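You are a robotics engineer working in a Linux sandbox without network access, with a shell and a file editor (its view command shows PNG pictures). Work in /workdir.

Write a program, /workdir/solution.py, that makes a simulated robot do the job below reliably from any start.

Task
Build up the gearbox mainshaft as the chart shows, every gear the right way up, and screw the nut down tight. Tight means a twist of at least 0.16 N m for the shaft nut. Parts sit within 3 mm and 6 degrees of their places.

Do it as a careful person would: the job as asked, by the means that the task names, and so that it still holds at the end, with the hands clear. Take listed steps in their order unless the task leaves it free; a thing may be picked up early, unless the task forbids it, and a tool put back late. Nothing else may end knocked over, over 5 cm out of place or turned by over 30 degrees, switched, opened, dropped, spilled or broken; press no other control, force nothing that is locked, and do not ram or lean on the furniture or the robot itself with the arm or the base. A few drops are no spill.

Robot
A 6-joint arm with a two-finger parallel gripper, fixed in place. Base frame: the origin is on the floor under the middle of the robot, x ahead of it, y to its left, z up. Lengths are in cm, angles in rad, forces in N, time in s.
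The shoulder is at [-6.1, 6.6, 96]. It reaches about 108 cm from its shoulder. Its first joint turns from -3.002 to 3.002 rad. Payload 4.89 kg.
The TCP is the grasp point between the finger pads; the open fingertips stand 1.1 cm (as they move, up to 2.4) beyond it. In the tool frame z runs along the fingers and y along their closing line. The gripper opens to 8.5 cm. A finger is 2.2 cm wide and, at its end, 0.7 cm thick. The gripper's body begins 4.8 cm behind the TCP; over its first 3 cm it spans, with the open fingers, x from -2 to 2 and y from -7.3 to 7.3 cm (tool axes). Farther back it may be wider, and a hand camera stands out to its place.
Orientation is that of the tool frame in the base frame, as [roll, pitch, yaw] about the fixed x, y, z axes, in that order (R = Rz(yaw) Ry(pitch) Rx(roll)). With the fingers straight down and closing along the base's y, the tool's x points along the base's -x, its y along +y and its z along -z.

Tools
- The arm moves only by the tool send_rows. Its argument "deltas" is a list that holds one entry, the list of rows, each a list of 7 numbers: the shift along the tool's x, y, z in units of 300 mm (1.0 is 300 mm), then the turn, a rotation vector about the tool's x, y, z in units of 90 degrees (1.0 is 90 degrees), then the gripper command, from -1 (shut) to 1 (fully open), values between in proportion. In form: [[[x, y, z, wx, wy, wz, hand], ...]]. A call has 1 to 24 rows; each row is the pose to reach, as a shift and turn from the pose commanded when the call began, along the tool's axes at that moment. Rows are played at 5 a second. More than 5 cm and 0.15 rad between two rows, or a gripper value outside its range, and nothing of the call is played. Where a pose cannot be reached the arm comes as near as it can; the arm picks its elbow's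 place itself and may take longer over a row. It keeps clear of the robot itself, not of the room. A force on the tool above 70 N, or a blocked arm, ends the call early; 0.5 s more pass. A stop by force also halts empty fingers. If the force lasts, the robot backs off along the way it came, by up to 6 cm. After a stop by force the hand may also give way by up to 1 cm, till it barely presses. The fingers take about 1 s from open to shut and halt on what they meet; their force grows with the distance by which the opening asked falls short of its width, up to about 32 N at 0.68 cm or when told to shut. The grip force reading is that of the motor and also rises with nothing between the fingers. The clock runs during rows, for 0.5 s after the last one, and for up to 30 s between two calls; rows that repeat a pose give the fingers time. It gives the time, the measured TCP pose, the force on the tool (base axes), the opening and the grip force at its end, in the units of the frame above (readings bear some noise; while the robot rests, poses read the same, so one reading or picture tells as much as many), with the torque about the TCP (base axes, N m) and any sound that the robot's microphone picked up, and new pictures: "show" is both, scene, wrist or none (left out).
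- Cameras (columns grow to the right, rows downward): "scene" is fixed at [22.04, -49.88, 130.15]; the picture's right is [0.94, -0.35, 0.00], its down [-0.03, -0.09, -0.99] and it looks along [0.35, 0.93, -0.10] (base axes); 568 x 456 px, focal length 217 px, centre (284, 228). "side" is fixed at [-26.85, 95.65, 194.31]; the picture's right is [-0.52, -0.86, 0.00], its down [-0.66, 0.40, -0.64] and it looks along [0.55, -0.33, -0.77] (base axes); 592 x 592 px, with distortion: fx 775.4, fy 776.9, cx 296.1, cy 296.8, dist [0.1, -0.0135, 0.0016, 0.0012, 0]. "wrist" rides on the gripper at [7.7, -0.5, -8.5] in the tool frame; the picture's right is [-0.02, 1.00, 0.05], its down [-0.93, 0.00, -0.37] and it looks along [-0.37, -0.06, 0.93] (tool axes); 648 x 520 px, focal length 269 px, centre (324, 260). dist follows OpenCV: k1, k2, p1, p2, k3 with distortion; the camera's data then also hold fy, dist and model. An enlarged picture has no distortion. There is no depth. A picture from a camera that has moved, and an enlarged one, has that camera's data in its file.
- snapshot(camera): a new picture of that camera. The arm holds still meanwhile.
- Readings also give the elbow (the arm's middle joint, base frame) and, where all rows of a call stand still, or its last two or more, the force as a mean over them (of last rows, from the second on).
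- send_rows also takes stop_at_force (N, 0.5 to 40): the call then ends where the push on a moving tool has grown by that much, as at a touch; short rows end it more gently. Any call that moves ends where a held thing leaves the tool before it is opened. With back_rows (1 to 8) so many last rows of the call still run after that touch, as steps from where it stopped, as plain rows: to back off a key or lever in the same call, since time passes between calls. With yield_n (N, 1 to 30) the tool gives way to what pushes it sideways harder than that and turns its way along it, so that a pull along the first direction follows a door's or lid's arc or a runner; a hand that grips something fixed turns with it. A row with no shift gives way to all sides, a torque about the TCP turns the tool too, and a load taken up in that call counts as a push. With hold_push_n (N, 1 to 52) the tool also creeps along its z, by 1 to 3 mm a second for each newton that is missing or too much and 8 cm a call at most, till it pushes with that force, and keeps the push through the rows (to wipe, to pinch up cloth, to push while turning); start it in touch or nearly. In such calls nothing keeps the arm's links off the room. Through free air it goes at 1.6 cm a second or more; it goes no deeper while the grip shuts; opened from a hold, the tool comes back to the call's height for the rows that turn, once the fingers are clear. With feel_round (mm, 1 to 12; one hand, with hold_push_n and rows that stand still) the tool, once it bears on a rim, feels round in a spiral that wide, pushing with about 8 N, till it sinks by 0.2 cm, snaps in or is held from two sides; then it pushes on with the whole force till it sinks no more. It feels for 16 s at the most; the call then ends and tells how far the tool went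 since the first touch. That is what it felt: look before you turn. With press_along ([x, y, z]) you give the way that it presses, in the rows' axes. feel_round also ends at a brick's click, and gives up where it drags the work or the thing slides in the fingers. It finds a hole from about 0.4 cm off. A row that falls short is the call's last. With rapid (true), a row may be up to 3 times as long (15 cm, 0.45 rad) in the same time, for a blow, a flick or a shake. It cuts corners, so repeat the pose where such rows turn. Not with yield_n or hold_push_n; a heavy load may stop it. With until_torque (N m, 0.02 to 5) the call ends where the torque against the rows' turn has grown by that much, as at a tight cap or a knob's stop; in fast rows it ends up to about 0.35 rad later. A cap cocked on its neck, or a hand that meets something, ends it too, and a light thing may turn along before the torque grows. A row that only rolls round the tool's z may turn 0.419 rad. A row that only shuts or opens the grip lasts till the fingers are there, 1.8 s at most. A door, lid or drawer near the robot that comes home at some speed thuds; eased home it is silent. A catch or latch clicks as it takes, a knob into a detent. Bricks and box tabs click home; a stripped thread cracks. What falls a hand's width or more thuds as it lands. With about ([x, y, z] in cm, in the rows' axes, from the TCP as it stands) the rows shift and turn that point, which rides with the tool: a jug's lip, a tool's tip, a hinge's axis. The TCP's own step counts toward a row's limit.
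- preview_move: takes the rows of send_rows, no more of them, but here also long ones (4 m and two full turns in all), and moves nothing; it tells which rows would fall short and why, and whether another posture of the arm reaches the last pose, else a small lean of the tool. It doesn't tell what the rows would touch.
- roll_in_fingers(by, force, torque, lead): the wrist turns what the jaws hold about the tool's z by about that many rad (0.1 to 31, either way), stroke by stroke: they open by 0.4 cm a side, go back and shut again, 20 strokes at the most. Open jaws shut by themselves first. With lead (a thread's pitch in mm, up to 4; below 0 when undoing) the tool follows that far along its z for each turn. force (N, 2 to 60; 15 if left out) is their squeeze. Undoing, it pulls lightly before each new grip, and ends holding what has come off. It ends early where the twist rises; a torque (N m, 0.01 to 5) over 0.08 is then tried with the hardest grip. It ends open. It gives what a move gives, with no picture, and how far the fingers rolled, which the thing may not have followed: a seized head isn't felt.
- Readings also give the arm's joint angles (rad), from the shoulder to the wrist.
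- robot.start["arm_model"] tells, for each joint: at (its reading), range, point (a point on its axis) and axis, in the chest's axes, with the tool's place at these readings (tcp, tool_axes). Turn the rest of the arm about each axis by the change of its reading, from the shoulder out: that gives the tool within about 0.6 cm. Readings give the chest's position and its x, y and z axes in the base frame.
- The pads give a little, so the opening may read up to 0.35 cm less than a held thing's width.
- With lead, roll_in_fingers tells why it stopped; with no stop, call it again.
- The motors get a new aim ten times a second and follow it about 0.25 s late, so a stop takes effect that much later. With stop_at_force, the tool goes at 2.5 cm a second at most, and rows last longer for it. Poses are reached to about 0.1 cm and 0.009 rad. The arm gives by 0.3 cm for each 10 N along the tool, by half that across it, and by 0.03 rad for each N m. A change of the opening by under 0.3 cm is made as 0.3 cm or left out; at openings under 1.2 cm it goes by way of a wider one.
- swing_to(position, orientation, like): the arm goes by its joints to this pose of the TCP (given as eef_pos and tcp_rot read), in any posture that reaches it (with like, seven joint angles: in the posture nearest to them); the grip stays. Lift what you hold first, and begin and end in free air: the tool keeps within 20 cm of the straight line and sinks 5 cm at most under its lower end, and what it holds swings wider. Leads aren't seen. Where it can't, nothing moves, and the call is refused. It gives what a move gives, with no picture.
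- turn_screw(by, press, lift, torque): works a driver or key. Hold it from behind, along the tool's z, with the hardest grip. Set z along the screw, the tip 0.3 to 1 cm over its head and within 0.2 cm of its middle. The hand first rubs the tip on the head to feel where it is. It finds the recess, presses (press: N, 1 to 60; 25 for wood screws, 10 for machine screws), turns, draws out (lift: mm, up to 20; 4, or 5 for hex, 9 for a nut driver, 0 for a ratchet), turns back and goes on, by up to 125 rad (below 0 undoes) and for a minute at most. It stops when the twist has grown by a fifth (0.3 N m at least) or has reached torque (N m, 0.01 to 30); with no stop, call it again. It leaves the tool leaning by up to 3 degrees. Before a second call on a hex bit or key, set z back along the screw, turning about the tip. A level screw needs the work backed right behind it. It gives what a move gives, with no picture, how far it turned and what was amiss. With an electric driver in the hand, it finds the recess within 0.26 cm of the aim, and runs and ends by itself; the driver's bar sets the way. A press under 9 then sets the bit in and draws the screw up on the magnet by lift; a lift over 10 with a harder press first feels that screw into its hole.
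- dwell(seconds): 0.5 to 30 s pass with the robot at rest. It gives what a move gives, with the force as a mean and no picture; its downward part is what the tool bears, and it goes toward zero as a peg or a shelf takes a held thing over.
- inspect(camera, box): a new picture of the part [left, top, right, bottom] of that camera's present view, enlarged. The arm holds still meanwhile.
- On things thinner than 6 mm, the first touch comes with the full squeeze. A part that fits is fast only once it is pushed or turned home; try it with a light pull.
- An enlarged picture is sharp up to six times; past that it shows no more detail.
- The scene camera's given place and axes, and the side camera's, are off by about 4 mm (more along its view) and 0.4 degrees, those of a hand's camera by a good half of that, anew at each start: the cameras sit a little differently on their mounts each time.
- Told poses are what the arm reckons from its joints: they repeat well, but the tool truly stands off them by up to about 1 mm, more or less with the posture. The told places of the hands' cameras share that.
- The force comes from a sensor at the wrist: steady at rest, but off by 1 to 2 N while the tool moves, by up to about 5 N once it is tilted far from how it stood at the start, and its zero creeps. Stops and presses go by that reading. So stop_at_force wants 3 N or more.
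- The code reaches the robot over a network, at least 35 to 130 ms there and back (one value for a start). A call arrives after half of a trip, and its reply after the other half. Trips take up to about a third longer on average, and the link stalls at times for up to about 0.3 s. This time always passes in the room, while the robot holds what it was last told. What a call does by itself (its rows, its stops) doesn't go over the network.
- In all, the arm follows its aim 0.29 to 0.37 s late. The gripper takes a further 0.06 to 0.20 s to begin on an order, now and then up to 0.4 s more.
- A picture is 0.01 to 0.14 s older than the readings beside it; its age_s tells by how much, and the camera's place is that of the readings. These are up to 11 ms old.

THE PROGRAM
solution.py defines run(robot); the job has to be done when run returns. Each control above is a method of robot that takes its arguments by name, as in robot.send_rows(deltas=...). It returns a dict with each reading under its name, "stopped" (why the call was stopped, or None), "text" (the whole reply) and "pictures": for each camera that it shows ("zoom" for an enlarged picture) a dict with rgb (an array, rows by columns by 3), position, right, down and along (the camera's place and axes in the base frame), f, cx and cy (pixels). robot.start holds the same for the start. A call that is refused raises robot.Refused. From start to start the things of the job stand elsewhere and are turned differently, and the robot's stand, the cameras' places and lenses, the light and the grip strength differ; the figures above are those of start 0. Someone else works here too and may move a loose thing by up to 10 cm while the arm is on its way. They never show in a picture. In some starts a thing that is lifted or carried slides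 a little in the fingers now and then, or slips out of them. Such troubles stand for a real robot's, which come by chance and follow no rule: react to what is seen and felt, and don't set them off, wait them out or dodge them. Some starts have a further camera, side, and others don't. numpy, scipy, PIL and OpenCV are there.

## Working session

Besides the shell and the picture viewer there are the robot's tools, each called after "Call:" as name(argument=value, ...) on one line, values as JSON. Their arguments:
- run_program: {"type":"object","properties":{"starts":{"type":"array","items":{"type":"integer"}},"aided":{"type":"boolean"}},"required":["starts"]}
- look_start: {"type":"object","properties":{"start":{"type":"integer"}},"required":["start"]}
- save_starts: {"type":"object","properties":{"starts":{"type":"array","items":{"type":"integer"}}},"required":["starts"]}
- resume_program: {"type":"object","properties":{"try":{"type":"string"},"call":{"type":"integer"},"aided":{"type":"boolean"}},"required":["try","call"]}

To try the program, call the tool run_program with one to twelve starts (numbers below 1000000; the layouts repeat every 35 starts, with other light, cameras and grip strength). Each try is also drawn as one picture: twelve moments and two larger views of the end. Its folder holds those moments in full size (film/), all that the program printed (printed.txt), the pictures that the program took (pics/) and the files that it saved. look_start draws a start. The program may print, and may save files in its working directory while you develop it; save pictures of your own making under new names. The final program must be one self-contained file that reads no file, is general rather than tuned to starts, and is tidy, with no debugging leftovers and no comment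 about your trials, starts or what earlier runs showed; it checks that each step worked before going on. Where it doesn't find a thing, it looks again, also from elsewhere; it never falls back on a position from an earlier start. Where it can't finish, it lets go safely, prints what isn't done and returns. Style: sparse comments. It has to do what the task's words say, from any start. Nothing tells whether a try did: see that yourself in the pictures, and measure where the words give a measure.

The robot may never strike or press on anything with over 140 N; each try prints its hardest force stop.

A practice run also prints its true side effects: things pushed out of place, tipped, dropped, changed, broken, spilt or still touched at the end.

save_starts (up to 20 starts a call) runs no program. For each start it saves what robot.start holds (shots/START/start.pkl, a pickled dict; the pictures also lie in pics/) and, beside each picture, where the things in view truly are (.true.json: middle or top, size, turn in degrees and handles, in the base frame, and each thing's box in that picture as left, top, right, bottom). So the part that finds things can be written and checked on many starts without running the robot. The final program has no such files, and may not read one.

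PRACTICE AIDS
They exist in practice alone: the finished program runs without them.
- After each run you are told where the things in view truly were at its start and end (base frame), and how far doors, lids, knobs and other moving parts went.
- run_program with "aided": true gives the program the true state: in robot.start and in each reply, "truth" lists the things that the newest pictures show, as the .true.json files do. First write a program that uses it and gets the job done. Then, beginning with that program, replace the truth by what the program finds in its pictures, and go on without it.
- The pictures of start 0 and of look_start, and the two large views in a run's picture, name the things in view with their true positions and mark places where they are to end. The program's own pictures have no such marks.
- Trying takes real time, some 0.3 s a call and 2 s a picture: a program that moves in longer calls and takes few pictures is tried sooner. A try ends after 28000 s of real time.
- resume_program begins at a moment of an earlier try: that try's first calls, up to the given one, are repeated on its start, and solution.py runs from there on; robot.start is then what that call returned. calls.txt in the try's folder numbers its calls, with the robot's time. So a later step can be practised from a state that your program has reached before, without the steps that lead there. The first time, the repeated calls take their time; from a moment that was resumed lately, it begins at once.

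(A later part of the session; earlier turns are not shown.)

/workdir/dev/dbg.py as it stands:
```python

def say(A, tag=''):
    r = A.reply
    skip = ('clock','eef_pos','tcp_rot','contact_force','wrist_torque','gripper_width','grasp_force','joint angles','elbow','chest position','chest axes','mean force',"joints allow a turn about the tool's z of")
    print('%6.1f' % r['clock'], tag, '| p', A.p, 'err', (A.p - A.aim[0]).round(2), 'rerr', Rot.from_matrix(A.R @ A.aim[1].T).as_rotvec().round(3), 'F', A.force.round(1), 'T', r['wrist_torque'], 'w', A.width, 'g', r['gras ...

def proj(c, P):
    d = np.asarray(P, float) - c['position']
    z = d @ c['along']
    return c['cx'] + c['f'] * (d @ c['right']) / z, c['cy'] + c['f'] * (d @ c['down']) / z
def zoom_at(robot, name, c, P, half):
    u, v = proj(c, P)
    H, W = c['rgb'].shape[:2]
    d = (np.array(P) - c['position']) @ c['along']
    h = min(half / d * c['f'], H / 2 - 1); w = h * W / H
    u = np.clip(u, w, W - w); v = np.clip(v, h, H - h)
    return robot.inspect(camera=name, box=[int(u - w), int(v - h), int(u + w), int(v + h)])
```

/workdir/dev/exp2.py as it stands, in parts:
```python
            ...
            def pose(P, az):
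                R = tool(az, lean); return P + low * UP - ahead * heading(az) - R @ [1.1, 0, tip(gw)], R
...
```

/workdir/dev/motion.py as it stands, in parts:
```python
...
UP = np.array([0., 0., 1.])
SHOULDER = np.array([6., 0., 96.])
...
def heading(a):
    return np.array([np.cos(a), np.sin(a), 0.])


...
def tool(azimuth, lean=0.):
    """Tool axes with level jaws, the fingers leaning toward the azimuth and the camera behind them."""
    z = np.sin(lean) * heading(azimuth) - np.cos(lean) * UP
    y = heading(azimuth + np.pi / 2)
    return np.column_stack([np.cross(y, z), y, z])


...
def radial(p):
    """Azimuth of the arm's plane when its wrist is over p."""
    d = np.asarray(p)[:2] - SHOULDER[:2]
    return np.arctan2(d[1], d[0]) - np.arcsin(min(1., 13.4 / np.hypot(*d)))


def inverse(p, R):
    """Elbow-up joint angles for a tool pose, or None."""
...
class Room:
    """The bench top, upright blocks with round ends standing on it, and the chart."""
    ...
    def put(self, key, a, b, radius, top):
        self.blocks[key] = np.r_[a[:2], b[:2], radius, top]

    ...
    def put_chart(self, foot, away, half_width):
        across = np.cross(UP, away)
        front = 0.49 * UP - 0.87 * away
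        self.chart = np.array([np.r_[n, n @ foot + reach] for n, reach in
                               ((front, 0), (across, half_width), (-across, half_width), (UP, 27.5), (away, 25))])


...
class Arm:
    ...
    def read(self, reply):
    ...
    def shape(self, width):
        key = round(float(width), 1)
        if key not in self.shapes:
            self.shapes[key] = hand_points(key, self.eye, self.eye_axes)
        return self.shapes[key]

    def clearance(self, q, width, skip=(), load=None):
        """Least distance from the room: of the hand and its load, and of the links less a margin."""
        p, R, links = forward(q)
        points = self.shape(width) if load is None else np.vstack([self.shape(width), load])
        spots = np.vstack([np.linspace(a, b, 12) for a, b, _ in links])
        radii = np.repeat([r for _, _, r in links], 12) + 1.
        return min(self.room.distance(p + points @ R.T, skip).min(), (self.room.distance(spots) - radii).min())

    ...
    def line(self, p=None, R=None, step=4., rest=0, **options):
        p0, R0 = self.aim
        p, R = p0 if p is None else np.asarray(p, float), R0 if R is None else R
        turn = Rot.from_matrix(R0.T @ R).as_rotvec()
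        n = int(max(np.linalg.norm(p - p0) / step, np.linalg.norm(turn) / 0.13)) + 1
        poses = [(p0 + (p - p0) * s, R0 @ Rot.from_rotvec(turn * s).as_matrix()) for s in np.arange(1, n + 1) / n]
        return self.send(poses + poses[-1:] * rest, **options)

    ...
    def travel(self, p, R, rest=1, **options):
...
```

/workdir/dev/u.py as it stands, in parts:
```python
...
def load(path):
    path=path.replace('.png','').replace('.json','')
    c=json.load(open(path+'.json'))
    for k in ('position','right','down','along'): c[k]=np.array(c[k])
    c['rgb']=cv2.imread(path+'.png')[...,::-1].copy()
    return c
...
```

```bash
cd /workdir && cat > dev/vision0.py <<'E'


class View:
    """A picture with its camera; mount is the camera's shift and turn off its told pose."""

    def __init__(self, picture, mount=np.zeros(6)):
        self.told = np.array(picture['position'], float), np.column_stack([picture[k] for k in ('right', 'down', 'along')])
        self.f, self.centre = picture['f'], np.array([picture['cx'], picture['cy']])
        self.size = np.array(picture['rgb'].shape[1::-1])
        self.tones = np.log(cv2.GaussianBlur(np.float32(picture['rgb']), (0, 0), 0.7) + 25)
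        self.adjust(mount)

    def adjust(self, mount):
        self.eye = self.told[0] + self.told[1] @ mount[:3]
        self.axes = self.told[1] @ Rot.from_rotvec(mount[3:]).as_matrix()

    def project(self, points):
        d = (points - self.eye) @ self.axes
        return self.centre + self.f * d[..., :2] / np.maximum(d[..., 2:], 1e-3)

    def shows(self, pixels, margin=2):
        return np.all((pixels > margin) & (pixels < self.size - margin), axis=-1)

    def sample(self, pixels, image=None):
        flat = np.float32(np.clip(pixels, -9, 9999)).reshape(-1, pixels.shape[-2], 2) - 0.5
        values = cv2.remap(self.tones if image is None else image, flat, None, cv2.INTER_LINEAR, borderMode=cv2.BORDER_REPLICATE)
        return values.reshape(*pixels.shape[:-1], -1)

    def onto(self, points):
        pixels = self.project(points)
        return self.sample(pixels), self.shows(pixels)


def sheet(centre, half, pitch):
    """A level square of points."""
    steps = np.arange(-round(half / pitch), round(half / pitch) + 1) * pitch
    return centre + np.stack([*np.meshgrid(steps, steps), np.zeros((len(steps),) * 2)], axis=-1)


def annulus(inner, outer, pitch):
    r = np.linalg.norm(sheet(np.zeros(3), outer, pitch), axis=-1)
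    kernel = np.float32((r >= inner) & (r <= outer))
    return kernel / kernel.sum()


def spread(image, kernel):
    return cv2.filter2D(np.float32(image), -1, kernel, borderType=cv2.BORDER_CONSTANT)


def spot_plate(views, height):
    """Where a hand-sized red patch lies amid green."""
    points = sheet(np.r_[SHOULDER[:2], height], 115, 1.)
    total = np.zeros(points.shape[:2])
    for view in views:
        tones, shown = view.onto(points)
        r, g, b = np.moveaxis(tones - np.median(view.tones - view.tones[..., 1:2], axis=(0, 1)), -1, 0)
        red, green = shown & (r - g > 0.25), shown & (2 * g - r - b > 0.1) & (g - r > 0.05)
        around = annulus(11, 18, 1.)
        cover = spread(shown, around) + 0.1
        total += np.maximum(spread(red, annulus(0, 6, 1.)) - 3 * spread(red, around) / cover, 0) * spread(green, around) / cover
    best = np.unravel_index(total.argmax(), total.shape)
    return points[best], total[best], total
E
cat > dev/t_plate.py <<'E'
import pickle
exec(open('dev/motion.py').read()); exec(open('dev/vision0.py').read())
np.set_printoptions(suppress=True,precision=2,linewidth=200)
for s in range(35):
    st=pickle.load(open(f'shots/{s}/start.pkl','rb'))
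    V={k:View(c) for k,c in st['pictures'].items()}
    out=[]
    for ks in (('side',),('wrist',),('scene',),('wrist','scene')):
        p,sc,t=spot_plate([V[k] for k in ks],75)
        pts=sheet(np.r_[SHOULDER[:2],75],115,1.); sec=t[np.linalg.norm(pts-p,axis=-1)>12].max()
        out.append(f'{p[:2]} {sc:.2f}/{sec:.2f}')
    print(s,*out, np.round(st['eef_pos']), 'dist %.0f'%np.hypot(p[0]-6,p[1]))
E
python3 dev/t_plate.py
```

```text
0 [61. 53.] 0.60/0.19 [61. 52.] 0.60/0.07 [62. 48.] 0.55/0.08 [61. 51.] 1.11/0.09 [ 14.  42. 123.] dist 75
1 [73.  8.] 0.58/0.29 [72. 10.] 0.58/0.05 [71. 12.] 0.56/0.15 [71. 11.] 1.12/0.19 [ 51.  16. 122.] dist 66
2 [61. 53.] 0.64/0.18 [62. 49.] 0.52/0.15 [62. 52.] 0.56/0.10 [61. 52.] 1.06/0.22 [ 54.  28. 115.] dist 76
3 [35. 64.] 0.54/0.19 [38. 62.] 0.48/0.17 [39. 62.] 0.55/0.09 [38. 62.] 1.02/0.26 [ 25.  48. 117.] dist 70
4 [43. 65.] 0.63/0.36 [44. 64.] 0.52/0.00 [44. 65.] 0.62/0.31 [44. 64.] 1.11/0.31 [ 44.  19. 119.] dist 74
5 [47. 56.] 0.43/0.09 [45. 60.] 0.49/0.14 [47. 59.] 0.57/0.06 [46. 59.] 1.06/0.14 [ 11.  42. 124.] dist 71
6 [65. 32.] 0.59/0.18 [66. 29.] 0.55/0.18 [65. 28.] 0.61/0.06 [66. 29.] 1.12/0.21 [ 51.   3. 125.] dist 67
7 [47. 50.] 0.49/0.19 [48. 51.] 0.46/0.18 [45. 54.] 0.54/0.31 [47. 51.] 0.96/0.31 [ 36.  34. 122.] dist 65
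8 [42. 60.] 0.42/0.23 [41. 60.] 0.48/0.20 [40. 60.] 0.31/0.01 [40. 60.] 0.77/0.20 [ 28.  37. 122.] dist 69
9 [74. -4.] 0.42/0.19 [72. -2.] 0.54/0.15 [71. -4.] 0.40/0.02 [71. -3.] 0.90/0.16 [ 55.   8. 120.] dist 65
10 [40. 55.] 0.44/0.17 [40. 56.] 0.58/0.09 [40. 56.] 0.56/0.21 [40. 56.] 1.14/0.21 [  1.  54. 118.] dist 66
11 [54. 57.] 0.59/0.20 [53. 56.] 0.48/0.07 [53. 58.] 0.65/0.12 [53. 58.] 1.12/0.12 [ 16.  43. 120.] dist 75
12 [52. 54.] 0.60/0.19 [54. 52.] 0.53/0.21 [53. 50.] 0.57/0.26 [53. 50.] 1.01/0.34 [ 45.  16. 121.] dist 69
13 [66. 44.] 0.52/0.15 [67. 40.] 0.43/0.28 [65. 43.] 0.41/0.07 [67. 40.] 0.83/0.28 [ 47.   8. 124.] dist 73
14 [51. 41.] 0.42/0.17 [51. 42.] 0.47/0.13 [51. 42.] 0.40/0.08 [51. 42.] 0.87/0.19 [ 32.  35. 125.] dist 62
15 [21. 70.] 0.37/0.11 [20. 71.] 0.31/0.01 [21. 71.] 0.17/0.08 [21. 71.] 0.46/0.08 [-14.  45. 123.] dist 73
16 [ 58. -46.] 0.47/0.16 [ 61. -43.] 0.52/0.08 [ 58. -46.] 0.46/0.11 [ 60. -44.] 0.96/0.19 [ 45. -17. 126.] dist 70
17 [45. 58.] 0.60/0.30 [46. 56.] 0.46/0.08 [44. 58.] 0.55/0.26 [45. 58.] 0.99/0.26 [ 50.  29. 117.] dist 70
18 [58. 37.] 0.48/0.11 [55. 40.] 0.52/0.15 [56. 41.] 0.56/0.23 [56. 41.] 1.05/0.23 [ 23.  41. 122.] dist 65
19 [34. 67.] 0.54/0.18 [37. 64.] 0.39/0.12 [36. 62.] 0.41/0.38 [36. 62.] 0.76/0.38 [ 43.  36. 121.] dist 69
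20 [32. 53.] 0.60/0.18 [34. 51.] 0.52/0.02 [33. 50.] 0.53/0.10 [34. 50.] 1.03/0.10 [ 55.  11. 121.] dist 57
21 [55. 52.] 0.53/0.19 [55. 52.] 0.61/0.03 [54. 53.] 0.62/0.25 [55. 52.] 1.23/0.26 [ 19.  43. 125.] dist 71
22 [61. 41.] 0.47/0.14 [59. 43.] 0.56/0.04 [61. 41.] 0.54/0.18 [60. 42.] 1.08/0.18 [ 10.  47. 118.] dist 68
23 [39. 53.] 0.52/0.23 [40. 52.] 0.54/0.14 [40. 51.] 0.58/0.03 [40. 51.] 1.10/0.14 [ 43.  21. 120.] dist 61
24 [29. 60.] 0.60/0.19 [33. 57.] 0.56/0.02 [32. 57.] 0.52/0.34 [32. 57.] 1.07/0.34 [ 44.  13. 115.] dist 63
25 [66. 42.] 0.54/0.03 [66. 42.] 0.53/0.18 [66. 39.] 0.52/0.07 [66. 39.] 1.04/0.18 [ 40.  35. 116.] dist 72
26 [ 68. -36.] 0.48/0.13 [ 69. -33.] 0.45/0.12 [ 69. -36.] 0.48/0.35 [ 69. -34.] 0.88/0.35 [ 54. -16. 118.] dist 72
27 [75. 28.] 0.48/0.17 [74. 29.] 0.59/0.02 [73. 24.] 0.55/0.15 [74. 25.] 0.97/0.15 [ 26.  36. 120.] dist 72
28 [55. 39.] 0.53/0.09 [52. 43.] 0.51/0.19 [53. 38.] 0.52/0.04 [52. 40.] 0.87/0.19 [ 15.  53. 117.] dist 61
29 [30. 61.] 0.62/0.16 [27. 63.] 0.49/0.15 [31. 62.] 0.63/0.02 [30. 62.] 1.08/0.15 [-13.  46. 124.] dist 66
30 [40. 49.] 0.50/0.18 [37. 53.] 0.52/0.19 [37. 52.] 0.54/0.15 [37. 53.] 1.05/0.31 [ 27.  39. 124.] dist 61
31 [56. 54.] 0.60/0.19 [58. 51.] 0.56/0.03 [55. 54.] 0.60/0.02 [57. 52.] 1.12/0.03 [ 53.  18. 121.] dist 73
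32 [ 56. -49.] 0.51/0.23 [ 58. -48.] 0.53/0.16 [ 56. -49.] 0.49/0.18 [ 57. -49.] 0.99/0.20 [ 46. -12. 123.] dist 71
33 [25. 65.] 0.60/0.15 [29. 62.] 0.51/0.00 [25. 61.] 0.47/0.06 [28. 62.] 0.94/0.06 [ 43.  20. 123.] dist 66
34 [45. 59.] 0.55/0.22 [44. 61.] 0.49/0.20 [45. 60.] 0.45/0.11 [44. 61.] 0.94/0.29 [ 16.  47. 114.] dist 72
```

```bash
cd /workdir && cat > dev/exp3.py <<'E'

def run(robot):
    np.set_printoptions(suppress=True, precision=2, linewidth=200)
    A = Arm(robot); T = 74.
    S, sc, _ = spot_plate([View(robot.start['pictures'][k]) for k in ('wrist', 'scene')], T + 1)
    room = A.room = Room(T + 1)
    az = radial(S); out = heading(np.arctan2(S[1], S[0] - 6))
    room.put('shaft', S, S, 5, T + 29.5); room.put_chart(S + 17 * out, out, 40)
    A.opening = 8.5
    def cam_at(eye, az, lean):
        for more in np.radians([0, 5, 10, 15, 20, 25, 30]):
            R = tool(az, lean + more); p = eye - R @ A.eye
            if inverse(p, R) is not None and inverse(p, R)[2] > .3: break
        A.travel(p, R); A.line(rest=1, show='wrist')
        return A.reply['pictures']['wrist']
    c = cam_at(S - 12 * out + 42 * UP, az, 0.05)
    pts = sheet(np.r_[S[:2], T + .6], 16, .1)
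    t, _ = View(c).onto(pts)
    m = cv2.morphologyEx(np.uint8(t[..., 0] - t[..., 1] - np.median(t[..., 0] - t[..., 1]) > .4), cv2.MORPH_OPEN, np.ones((7, 7)))
    n, lab, st, _ = cv2.connectedComponentsWithStats(m)
    (x, y), (w, h), a = cv2.minAreaRect(np.float32(pts[lab == 1 + st[1:, 4].argmax()][:, :2]))
    a = np.radians(a); a = min((a + k * np.pi / 2 for k in range(4)), key=lambda a: -heading(a) @ out)
    print('plate', x, y, w, h, a, 'radial', az)
    S = np.array([x, y, T]); away = heading(a); left = heading(a + np.pi / 2)
    room.put('shaft', S, S, 2.2, T + 29); room.put_chart(S + 19 * away, away, 30)
    def tiles(c, mid):
        for s in (-1, 1): zoom_at(robot, 'wrist', c, mid + s * 9 * away, 15)
    tiles(c, S)
    zoom_at(robot, 'wrist', c, S + 28 * away + 13 * UP, 17)
    for s in (-1, 1):
        c = cam_at(S - 12 * away + s * 28 * left + 36 * UP, a, 0.); tiles(c, S + s * 30 * left)
    tipp = S + 27.7 * UP
    for da, lean, off in ((0, 0, (0, 0, 5)), (-2.1, 0, (0, 0, 5)), (-1, 0, (3, 6, 4.5)), (1, 0, (3, -6, 4.5)), (2.1, 0, (0, 0, 5)), (.8, 44, (2, 0, 5)), (0, 44, (2, 0, 5)), (-.8, 44, (2, 0, 5))):
        R = tool(az + da, np.radians(lean))
        try: A.travel(tipp - R @ off, R)
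        except Blocked as e: print(da, lean, e); continue
        A.line(rest=1, show='wrist'); zoom_at(robot, 'wrist', A.reply['pictures']['wrist'], tipp - 3 * UP, 5)
    print('clock', A.reply['clock'])
    if abs(robot.start['eef_pos'][0] - 13.5) < .1:
        things = {t['name']: np.array(t['centre']) for t in robot.start['truth']}
        things.update({'fifth': np.array([78.5, 30.4, 75]), 'lock': np.array([78.6, 21.05, 75.2]), 'nut': np.array([67.85, 15.0, 74.4])})
        size = {t['name']: t['size'][0] / 2 for t in robot.start['truth']}
        room.top = T + 3.5
        for name, P in sorted(things.items(), key=lambda kv: kv[1] @ left):
            for el, lean in ((75, 5), (42, 35)):
                for da in (0, .5, -.5, 1, -1, 1.5, -1.5, 2, -2):
                    b = radial(P) + da; R = tool(b, np.radians(lean)); e = np.radians(el)
                    p = P + 18 * (np.sin(e) * UP - np.cos(e) * heading(b)) - R @ A.eye
                    q = inverse(p, R)
                    if q is not None and A.clearance(q, 8.5) > 1: break
                else: print('no view', name); continue
                A.travel(p, R); A.line(rest=1)
                c = dict(robot.start['pictures']['wrist'], position=A.p + A.R @ A.eye, **dict(zip(('right', 'down', 'along'), (A.R @ A.eye_axes).T)))
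                zoom_at(robot, 'wrist', c, P, size.get(name, 2.3) + 1)
                print(name, P, el)
E
cat dev/motion.py dev/vision0.py dev/dbg.py dev/exp3.py > solution.py
```

```text
(no output)
```

Call:
run_program(starts=[0,3,9,15,16,20], aided=true)

```text
start 0: the program ran to its end; ended at 147 s after 118 calls; force stops 0; side effects: none; picture: runs/008_start0/film.png
truly, at the start (base frame, cm): large bearing middle [56.7, 78.2, 74.5], turned 152.0 degrees; thrust washer middle [34.2, 77.3, 75.2], turned -57.0 degrees; gear bush middle [27.3, 81.5, 75.5], turned 81.0 degrees; first gear middle [73.0, 39.7, 75.5], turned 160.0 degrees; baulk ring middle [45.5, 73.6, 74.2], turned 172.0 degrees; synchro hub middle [47.6, 64.7, 74.7], turned 61.0 degrees; baulk ring middle [82.9, 14.7, 74.2], turned -127.0 degrees; gear bush middle [41.1, 53.7, 75.5], turned 118.0 degrees; second gear middle [61.9, 32.8, 75.5], turned -18.0 degrees; thrust washer middle [40.2, 80.7, 75.2], turned -58.0 degrees; third gear middle [89.0, 44.0, 74.9], turned -29.0 degrees; wide spacer middle [54.9, 48.6, 74.6], turned -105.0 degrees; fourth gear middle [61.0, 65.2, 74.9], turned 138.0 degrees; blue shim middle [46.6, 84.7, 75.2], turned -58.0 degrees; small bearing middle [71.3, 54.9, 74.4], turned 164.0 degrees; narrow spacer middle [37.9, 70.9, 74.3], turned -58.0 degrees
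truly, at the end (base frame, cm): large bearing middle [56.7, 78.2, 74.5], turned 152.0 degrees; thrust washer middle [34.2, 77.3, 75.2], turned -57.0 degrees; gear bush middle [27.3, 81.5, 75.5], turned 81.0 degrees; first gear middle [73.0, 39.7, 75.5], turned 160.0 degrees; baulk ring middle [45.5, 73.6, 74.2], turned 172.0 degrees; synchro hub middle [47.6, 64.7, 74.7], turned 61.0 degrees; baulk ring middle [82.9, 14.7, 74.2], turned -127.0 degrees; gear bush middle [41.1, 53.7, 75.5], turned 118.0 degrees; second gear middle [61.9, 32.8, 75.5], turned -18.0 degrees; thrust washer middle [40.2, 80.7, 75.2], turned -58.0 degrees; third gear middle [89.0, 44.0, 74.9], turned -29.0 degrees; wide spacer middle [54.9, 48.6, 74.6], turned -105.0 degrees; fourth gear middle [61.0, 65.2, 74.9], turned 138.0 degrees; blue shim middle [46.6, 84.7, 75.2], turned -58.0 degrees; small bearing middle [71.3, 54.9, 74.4], turned 164.0 degrees; narrow spacer middle [37.9, 70.9, 74.3], turned -58.0 degrees
plate 62.16252136230469 51.28010559082031 11.95695686340332 14.780865669250488 0.5619214639474573 radial 0.568065203859556
clock 49.0
baulk ring [82.9 14.7 74.2] 75
baulk ring [82.9 14.7 74.2] 42
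lock [78.6  21.05 75.2 ] 75
lock [78.6  21.05 75.2 ] 42
nut [67.85 15.   74.4 ] 75
nut [67.85 15.   74.4 ] 42
fifth [78.5 30.4 75. ] 75
fifth [78.5 30.4 75. ] 42
no view third gear
third gear [89.  44.  74.9] 42
first gear [73.  39.7 75.5] 75
first gear [73.  39.7 75.5] 42
second gear [61.9 32.8 75.5] 75
second gear [61.9 32.8 75.5] 42
no view small bearing
small bearing [71.3 54.9 74.4] 42
wide spacer [54.9 48.6 74.6] 75
wide spacer [54.9 48.6 74.6] 42
no view fourth gear
fourth gear [61.  65.2 74.9] 42
gear bush [41.1 53.7 75.5] 75
gear bush [41.1 53.7 75.5] 42
synchro hub [47.6 64.7 74.7] 75
synchro hub [47.6 64.7 74.7] 42
no view large bearing
large bearing [56.7 78.2 74.5] 42
narrow spacer [37.9 70.9 74.3] 75
narrow spacer [37.9 70.9 74.3] 42
no view blue shim
blue shim [46.6 84.7 75.2] 42
thrust washer [40.2 80.7 75.2] 75
thrust washer [40.2 80.7 75.2] 42

start 3: the program ran to its end; ended at 48 s after 37 calls; force stops 0; side effects: none; picture: runs/008_start3/film.png
truly, at the start (base frame, cm): large bearing middle [13.5, 69.4, 74.4], turned -44.0 degrees; thrust washer middle [5.3, 82.7, 75.1], turned -47.0 degrees; gear bush middle [56.2, 46.1, 75.4], turned 117.0 degrees; first gear middle [25.3, 61.4, 75.4], turned 178.0 degrees; baulk ring middle [35.2, 78.3, 74.1], turned -147.0 degrees; synchro hub middle [47.9, 31.2, 74.6], turned -18.0 degrees; baulk ring middle [52.2, 38.4, 74.1], turned 75.0 degrees; gear bush middle [28.6, 88.7, 75.4], turned -152.0 degrees; second gear middle [44.0, 50.3, 75.4], turned 177.0 degrees; thrust washer middle [11.7, 88.5, 75.1], turned -50.0 degrees; third gear middle [21.9, 75.3, 74.8], turned -23.0 degrees; wide spacer middle [62.5, 57.2, 74.5], turned -4.0 degrees; fourth gear middle [50.6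, 57.7, 74.8], turned -30.0 degrees; blue shim middle [18.8, 94.3, 75.1], turned -66.0 degrees; small bearing middle [34.7, 42.4, 74.3], turned 51.0 degrees; narrow spacer middle [55.0, 21.0, 74.2], turned 1.0 degrees
truly, at the end (base frame, cm): large bearing middle [13.5, 69.4, 74.4], turned -44.0 degrees; thrust washer middle [5.3, 82.7, 75.1], turned -47.0 degrees; gear bush middle [56.2, 46.1, 75.4], turned 117.0 degrees; first gear middle [25.3, 61.4, 75.4], turned 178.0 degrees; baulk ring middle [35.2, 78.3, 74.1], turned -147.0 degrees; synchro hub middle [47.9, 31.2, 74.6], turned -18.0 degrees; baulk ring middle [52.2, 38.4, 74.1], turned 75.0 degrees; gear bush middle [28.6, 88.7, 75.4], turned -152.0 degrees; second gear middle [44.0, 50.3, 75.4], turned 177.0 degrees; thrust washer middle [11.7, 88.5, 75.1], turned -50.0 degrees; third gear middle [21.9, 75.3, 74.8], turned -23.0 degrees; wide spacer middle [62.5, 57.2, 74.5], turned -4.0 degrees; fourth gear middle [50.6, 57.7, 74.8], turned -30.0 degrees; blue shim middle [18.8, 94.3, 75.1], turned -66.0 degrees; small bearing middle [34.7, 42.4, 74.3], turned 51.0 degrees; narrow spacer middle [55.0, 21.0, 74.2], turned 1.0 degrees
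plate 41.0880012512207 59.73399353027344 11.920002937316895 6.7000017166137695 0.927295314439478 radial 0.9010714515875853
clock 47.8

start 9: the program ran to its end; ended at 46 s after 37 calls; force stops 0; side effects: none; picture: runs/008_start9/film.png
truly, at the start (base frame, cm): large bearing middle [58.9, -10.4, 74.7], turned 83.0 degrees; thrust washer middle [38.0, 12.5, 75.4], turned -40.0 degrees; gear bush middle [98.4, -8.2, 75.7], turned -4.0 degrees; first gear middle [77.9, -17.4, 75.7], turned -179.0 degrees; baulk ring middle [66.8, 16.2, 74.4], turned 156.0 degrees; synchro hub middle [84.6, -5.5, 74.9], turned -21.0 degrees; baulk ring middle [86.3, -26.4, 74.4], turned 174.0 degrees; gear bush middle [53.0, -2.8, 75.7], turned -112.0 degrees; second gear middle [65.2, 5.5, 75.7], turned -83.0 degrees; thrust washer middle [42.8, 18.3, 75.4], turned -39.0 degrees; third gear middle [48.1, 10.2, 75.1], turned -25.0 degrees; wide spacer middle [88.4, -32.1, 74.8], turned 168.0 degrees; fourth gear middle [89.6, -18.8, 75.1], turned 154.0 degrees; blue shim middle [47.4, 24.3, 75.4], turned -40.0 degrees; small bearing middle [104.2, -24.3, 74.6], turned 146.0 degrees; narrow spacer middle [57.6, 19.7, 74.5], turned 13.0 degrees
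truly, at the end (base frame, cm): large bearing middle [58.9, -10.4, 74.7], turned 83.0 degrees; thrust washer middle [38.0, 12.5, 75.4], turned -40.0 degrees; gear bush middle [98.4, -8.2, 75.7], turned -4.0 degrees; first gear middle [77.9, -17.4, 75.7], turned -179.0 degrees; baulk ring middle [66.8, 16.2, 74.4], turned 156.0 degrees; synchro hub middle [84.6, -5.5, 74.9], turned -21.0 degrees; baulk ring middle [86.3, -26.4, 74.4], turned 174.0 degrees; gear bush middle [53.0, -2.8, 75.7], turned -112.0 degrees; second gear middle [65.2, 5.5, 75.7], turned -83.0 degrees; thrust washer middle [42.8, 18.3, 75.4], turned -39.0 degrees; third gear middle [48.1, 10.2, 75.1], turned -25.0 degrees; wide spacer middle [88.4, -32.1, 74.8], turned 168.0 degrees; fourth gear middle [89.6, -18.8, 75.1], turned 154.0 degrees; blue shim middle [47.4, 24.3, 75.4], turned -40.0 degrees; small bearing middle [104.2, -24.3, 74.6], turned 146.0 degrees; narrow spacer middle [57.6, 19.7, 74.5], turned 13.0 degrees
plate 72.54515075683594 -2.5988035202026367 11.974184036254883 15.064508438110352 5.576985360122378 radial -0.2535398234027407
clock 46.4

start 15: the program ran to its end; ended at 52 s after 37 calls; force stops 0; side effects: none; picture: runs/008_start15/film.png
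truly, at the start (base frame, cm): large bearing middle [15.4, 57.6, 75.0], turned -120.0 degrees; thrust washer middle [-7.1, 93.3, 75.7], turned -29.0 degrees; gear bush middle [32.1, 75.2, 76.0], turned 175.0 degrees; first gear middle [40.2, 71.9, 76.0], turned 127.0 degrees; baulk ring middle [30.8, 50.3, 74.8], turned -67.0 degrees; synchro hub middle [-3.9, 78.2, 75.2], turned -114.0 degrees; baulk ring middle [-22.4, 89.0, 74.8], turned -135.0 degrees; gear bush middle [-12.5, 75.2, 76.0], turned 8.0 degrees; second gear middle [40.3, 51.9, 76.0], turned 131.0 degrees; thrust washer middle [-10.7, 88.6, 75.7], turned -37.0 degrees; third gear middle [25.4, 56.1, 75.4], turned -32.0 degrees; wide spacer middle [9.9, 74.1, 75.1], turned -62.0 degrees; fourth gear middle [2.0, 67.4, 75.4], turned 66.0 degrees; blue shim middle [-13.4, 83.3, 75.7], turned -50.0 degrees; small bearing middle [50.8, 43.3, 74.9], turned 143.0 degrees; narrow spacer middle [2.9, 85.7, 74.8], turned 73.0 degrees
truly, at the end (base frame, cm): large bearing middle [15.4, 57.6, 75.0], turned -120.0 degrees; thrust washer middle [-7.1, 93.3, 75.7], turned -29.0 degrees; gear bush middle [32.1, 75.2, 76.0], turned 175.0 degrees; first gear middle [40.2, 71.9, 76.0], turned 127.0 degrees; baulk ring middle [30.8, 50.3, 74.8], turned -67.0 degrees; synchro hub middle [-3.9, 78.2, 75.2], turned -114.0 degrees; baulk ring middle [-22.4, 89.0, 74.8], turned -135.0 degrees; gear bush middle [-12.5, 75.2, 76.0], turned 8.0 degrees; second gear middle [40.3, 51.9, 76.0], turned 131.0 degrees; thrust washer middle [-10.7, 88.6, 75.7], turned -37.0 degrees; third gear middle [25.4, 56.1, 75.4], turned -32.0 degrees; wide spacer middle [9.9, 74.1, 75.1], turned -62.0 degrees; fourth gear middle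 [2.0, 67.4, 75.4], turned 66.0 degrees; blue shim middle [-13.4, 83.3, 75.7], turned -50.0 degrees; small bearing middle [50.8, 43.3, 74.9], turned 143.0 degrees; narrow spacer middle [2.9, 85.7, 74.8], turned 73.0 degrees
plate 24.81633758544922 68.77227020263672 11.681635856628418 7.007906436920166 0.9865249491892217 radial 1.1768681358359723
clock 51.8

start 16: the program ran to its end; ended at 49 s after 37 calls; force stops 0; side effects: none; picture: runs/008_start16/film.png
truly, at the start (base frame, cm): large bearing middle [63.4, -58.1, 75.6], turned -27.0 degrees; thrust washer middle [86.7, -19.8, 76.3], turned -135.0 degrees; gear bush middle [84.0, -8.6, 76.6], turned 145.0 degrees; first gear middle [64.3, -32.1, 76.6], turned -122.0 degrees; baulk ring middle [72.5, -45.0, 75.3], turned -139.0 degrees; synchro hub middle [41.2, -51.1, 75.8], turned 17.0 degrees; baulk ring middle [96.9, -15.6, 75.3], turned -161.0 degrees; gear bush middle [44.5, -45.3, 76.6], turned -158.0 degrees; second gear middle [51.9, -57.2, 76.6], turned -139.0 degrees; thrust washer middle [79.4, -14.3, 76.3], turned -125.0 degrees; third gear middle [63.1, -75.0, 76.0], turned -133.0 degrees; wide spacer middle [48.1, -34.3, 75.7], turned 164.0 degrees; fourth gear middle [53.9, -37.0, 76.0], turned 154.0 degrees; blue shim middle [34.4, -68.6, 76.3], turned -121.0 degrees; small bearing middle [37.7, -61.3, 75.5], turned 143.0 degrees; narrow spacer middle [30.4, -62.2, 75.4], turned -73.0 degrees
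truly, at the end (base frame, cm): large bearing middle [63.4, -58.1, 75.6], turned -27.0 degrees; thrust washer middle [86.7, -19.8, 76.3], turned -135.0 degrees; gear bush middle [84.0, -8.6, 76.6], turned 145.0 degrees; first gear middle [64.3, -32.1, 76.6], turned -122.0 degrees; baulk ring middle [72.5, -45.0, 75.3], turned -139.0 degrees; synchro hub middle [41.2, -51.1, 75.8], turned 17.0 degrees; baulk ring middle [96.9, -15.6, 75.3], turned -161.0 degrees; gear bush middle [44.5, -45.3, 76.6], turned -158.0 degrees; second gear middle [51.9, -57.2, 76.6], turned -139.0 degrees; thrust washer middle [79.4, -14.3, 76.3], turned -125.0 degrees; third gear middle [63.1, -75.0, 76.0], turned -133.0 degrees; wide spacer middle [48.1, -34.3, 75.7], turned 164.0 degrees; fourth gear middle [53.9, -37.0, 76.0], turned 154.0 degrees; blue shim middle [34.4, -68.6, 76.3], turned -121.0 degrees; small bearing middle [37.7, -61.3, 75.5], turned 143.0 degrees; narrow spacer middle [30.4, -62.2, 75.4], turned -73.0 degrees
plate 59.49750900268555 -44.95305633544922 15.21840763092041 12.358796119689941 5.600230894855189 radial -0.8772891828808198
clock 49.0

start 20: the program ran to its end; ended at 48 s after 37 calls; force stops 0; side effects: none; picture: runs/008_start20/film.png
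truly, at the start (base frame, cm): large bearing middle [14.5, 48.4, 74.5], turned 57.0 degrees; thrust washer middle [-1.2, 68.4, 75.2], turned -44.0 degrees; gear bush middle [24.2, 75.5, 75.5], turned 2.0 degrees; first gear middle [23.7, 61.1, 75.5], turned 25.0 degrees; baulk ring middle [64.0, 36.8, 74.2], turned 92.0 degrees; synchro hub middle [48.4, 43.9, 74.7], turned -140.0 degrees; baulk ring middle [6.4, 62.5, 74.2], turned -28.0 degrees; gear bush middle [-5.9, 81.7, 75.5], turned 173.0 degrees; second gear middle [34.3, 33.7, 75.5], turned -5.0 degrees; thrust washer middle [4.8, 74.8, 75.2], turned -42.0 degrees; third gear middle [45.0, 27.5, 74.9], turned -55.0 degrees; wide spacer middle [61.3, 58.9, 74.6], turned -42.0 degrees; fourth gear middle [25.3, 46.6, 74.9], turned -40.0 degrees; blue shim middle [8.3, 78.5, 75.2], turned -55.0 degrees; small bearing middle [44.7, 54.7, 74.4], turned 106.0 degrees; narrow spacer middle [14.6, 69.4, 74.3], turned 58.0 degrees
truly, at the end (base frame, cm): large bearing middle [14.5, 48.4, 74.5], turned 57.0 degrees; thrust washer middle [-1.2, 68.4, 75.2], turned -44.0 degrees; gear bush middle [24.2, 75.5, 75.5], turned 2.0 degrees; first gear middle [23.7, 61.1, 75.5], turned 25.0 degrees; baulk ring middle [64.0, 36.8, 74.2], turned 92.0 degrees; synchro hub middle [48.4, 43.9, 74.7], turned -140.0 degrees; baulk ring middle [6.4, 62.5, 74.2], turned -28.0 degrees; gear bush middle [-5.9, 81.7, 75.5], turned 173.0 degrees; second gear middle [34.3, 33.7, 75.5], turned -5.0 degrees; thrust washer middle [4.8, 74.8, 75.2], turned -42.0 degrees; third gear middle [45.0, 27.5, 74.9], turned -55.0 degrees; wide spacer middle [61.3, 58.9, 74.6], turned -42.0 degrees; fourth gear middle [25.3, 46.6, 74.9],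 turned -40.0 degrees; blue shim middle [8.3, 78.5, 75.2], turned -55.0 degrees; small bearing middle [44.7, 54.7, 74.4], turned 106.0 degrees; narrow spacer middle [14.6, 69.4, 74.3], turned 58.0 degrees
plate 33.14675521850586 51.90298843383789 11.824936866760254 14.477232933044434 0.8270409480985813 radial 0.8242913131637762
clock 48.2
```

```bash
cd /workdir; ls -la --time-style=full-iso runs
```

```text
total 52
drwxr-xr-x 13 agent agent 4096 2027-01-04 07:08:38.688724024 +0000 .
drwxr-xr-x  7 agent agent 4096 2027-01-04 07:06:03.316716596 +0000 ..
drwxr-xr-x  3 agent agent 4096 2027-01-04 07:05:57.132716300 +0000 003_start0
drwxr-xr-x  2 agent agent 4096 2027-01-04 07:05:57.132716300 +0000 004_start0
drwxr-xr-x  2 agent agent 4096 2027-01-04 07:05:57.136716300 +0000 005_start0
drwxr-xr-x  2 agent agent 4096 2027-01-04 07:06:03.316716596 +0000 006_start0
drwxr-xr-x  2 agent agent 4096 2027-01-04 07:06:03.316716596 +0000 007_start0
drwxr-xr-x  4 agent agent 4096 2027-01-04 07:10:12.068728488 +0000 008_start0
drwxr-xr-x  4 agent agent 4096 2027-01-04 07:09:06.852725370 +0000 008_start15
drwxr-xr-x  4 agent agent 4096 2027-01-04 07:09:22.208726104 +0000 008_start16
drwxr-xr-x  4 agent agent 4096 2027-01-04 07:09:03.364725203 +0000 008_start20
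drwxr-xr-x  4 agent agent 4096 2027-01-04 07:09:05.928725326 +0000 008_start3
drwxr-xr-x  4 agent agent 4096 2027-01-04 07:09:22.964726140 +0000 008_start9
```

```bash
cd /workdir && ls runs/008_start3/pics/*.png | xargs -n1 basename | tr '\n' ' '; python3 dev/u.py pics/m.png 5 0.58 $(ls runs/008_start3/pics/*.png | tail -n +4 | head -20)
```

```text
000_scene.png 000_side.png 000_wrist.png 002_wrist.png 003_zoom.png 004_zoom.png 005_zoom.png 008_wrist.png 009_zoom.png 010_zoom.png 013_wrist.png 014_zoom.png 015_zoom.png 017_wrist.png 019_zoom.png 021_wrist.png 023_zoom.png 025_wrist.png 026_zoom.png 029_wrist.png 030_zoom.png 032_wrist.png 034_zoom.png 036_wrist.png 037_zoom.png 040_wrist.png 041_zoom.png 043_wrist.png 044_zoom.png 
```

View /workdir/pics/m.png

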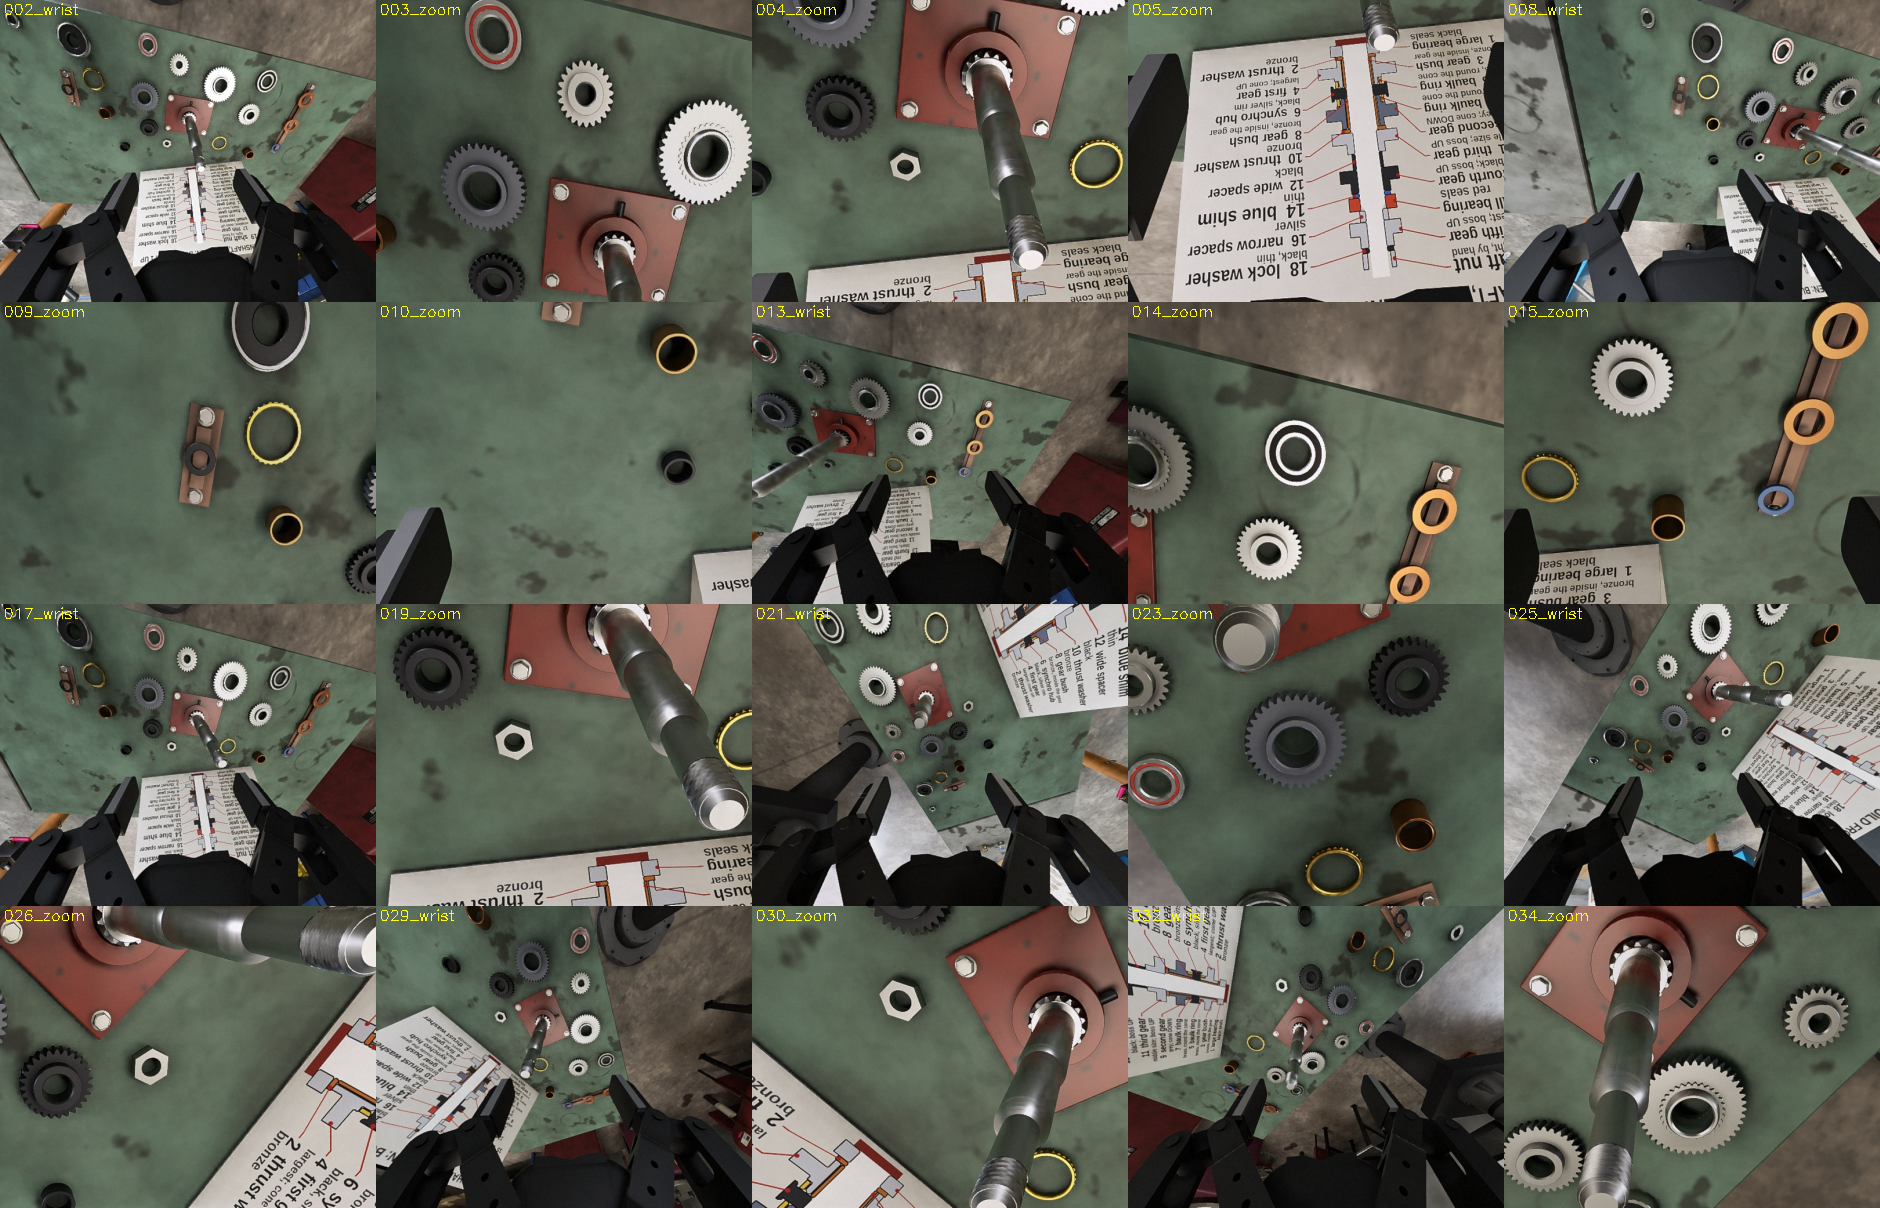

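```bash
cd /workdir && python3 dev/u.py pics/m.png 6 0.5 $(ls runs/008_start0/pics/*zoom.png | tail -n 27)
```

```text
(no output)
```

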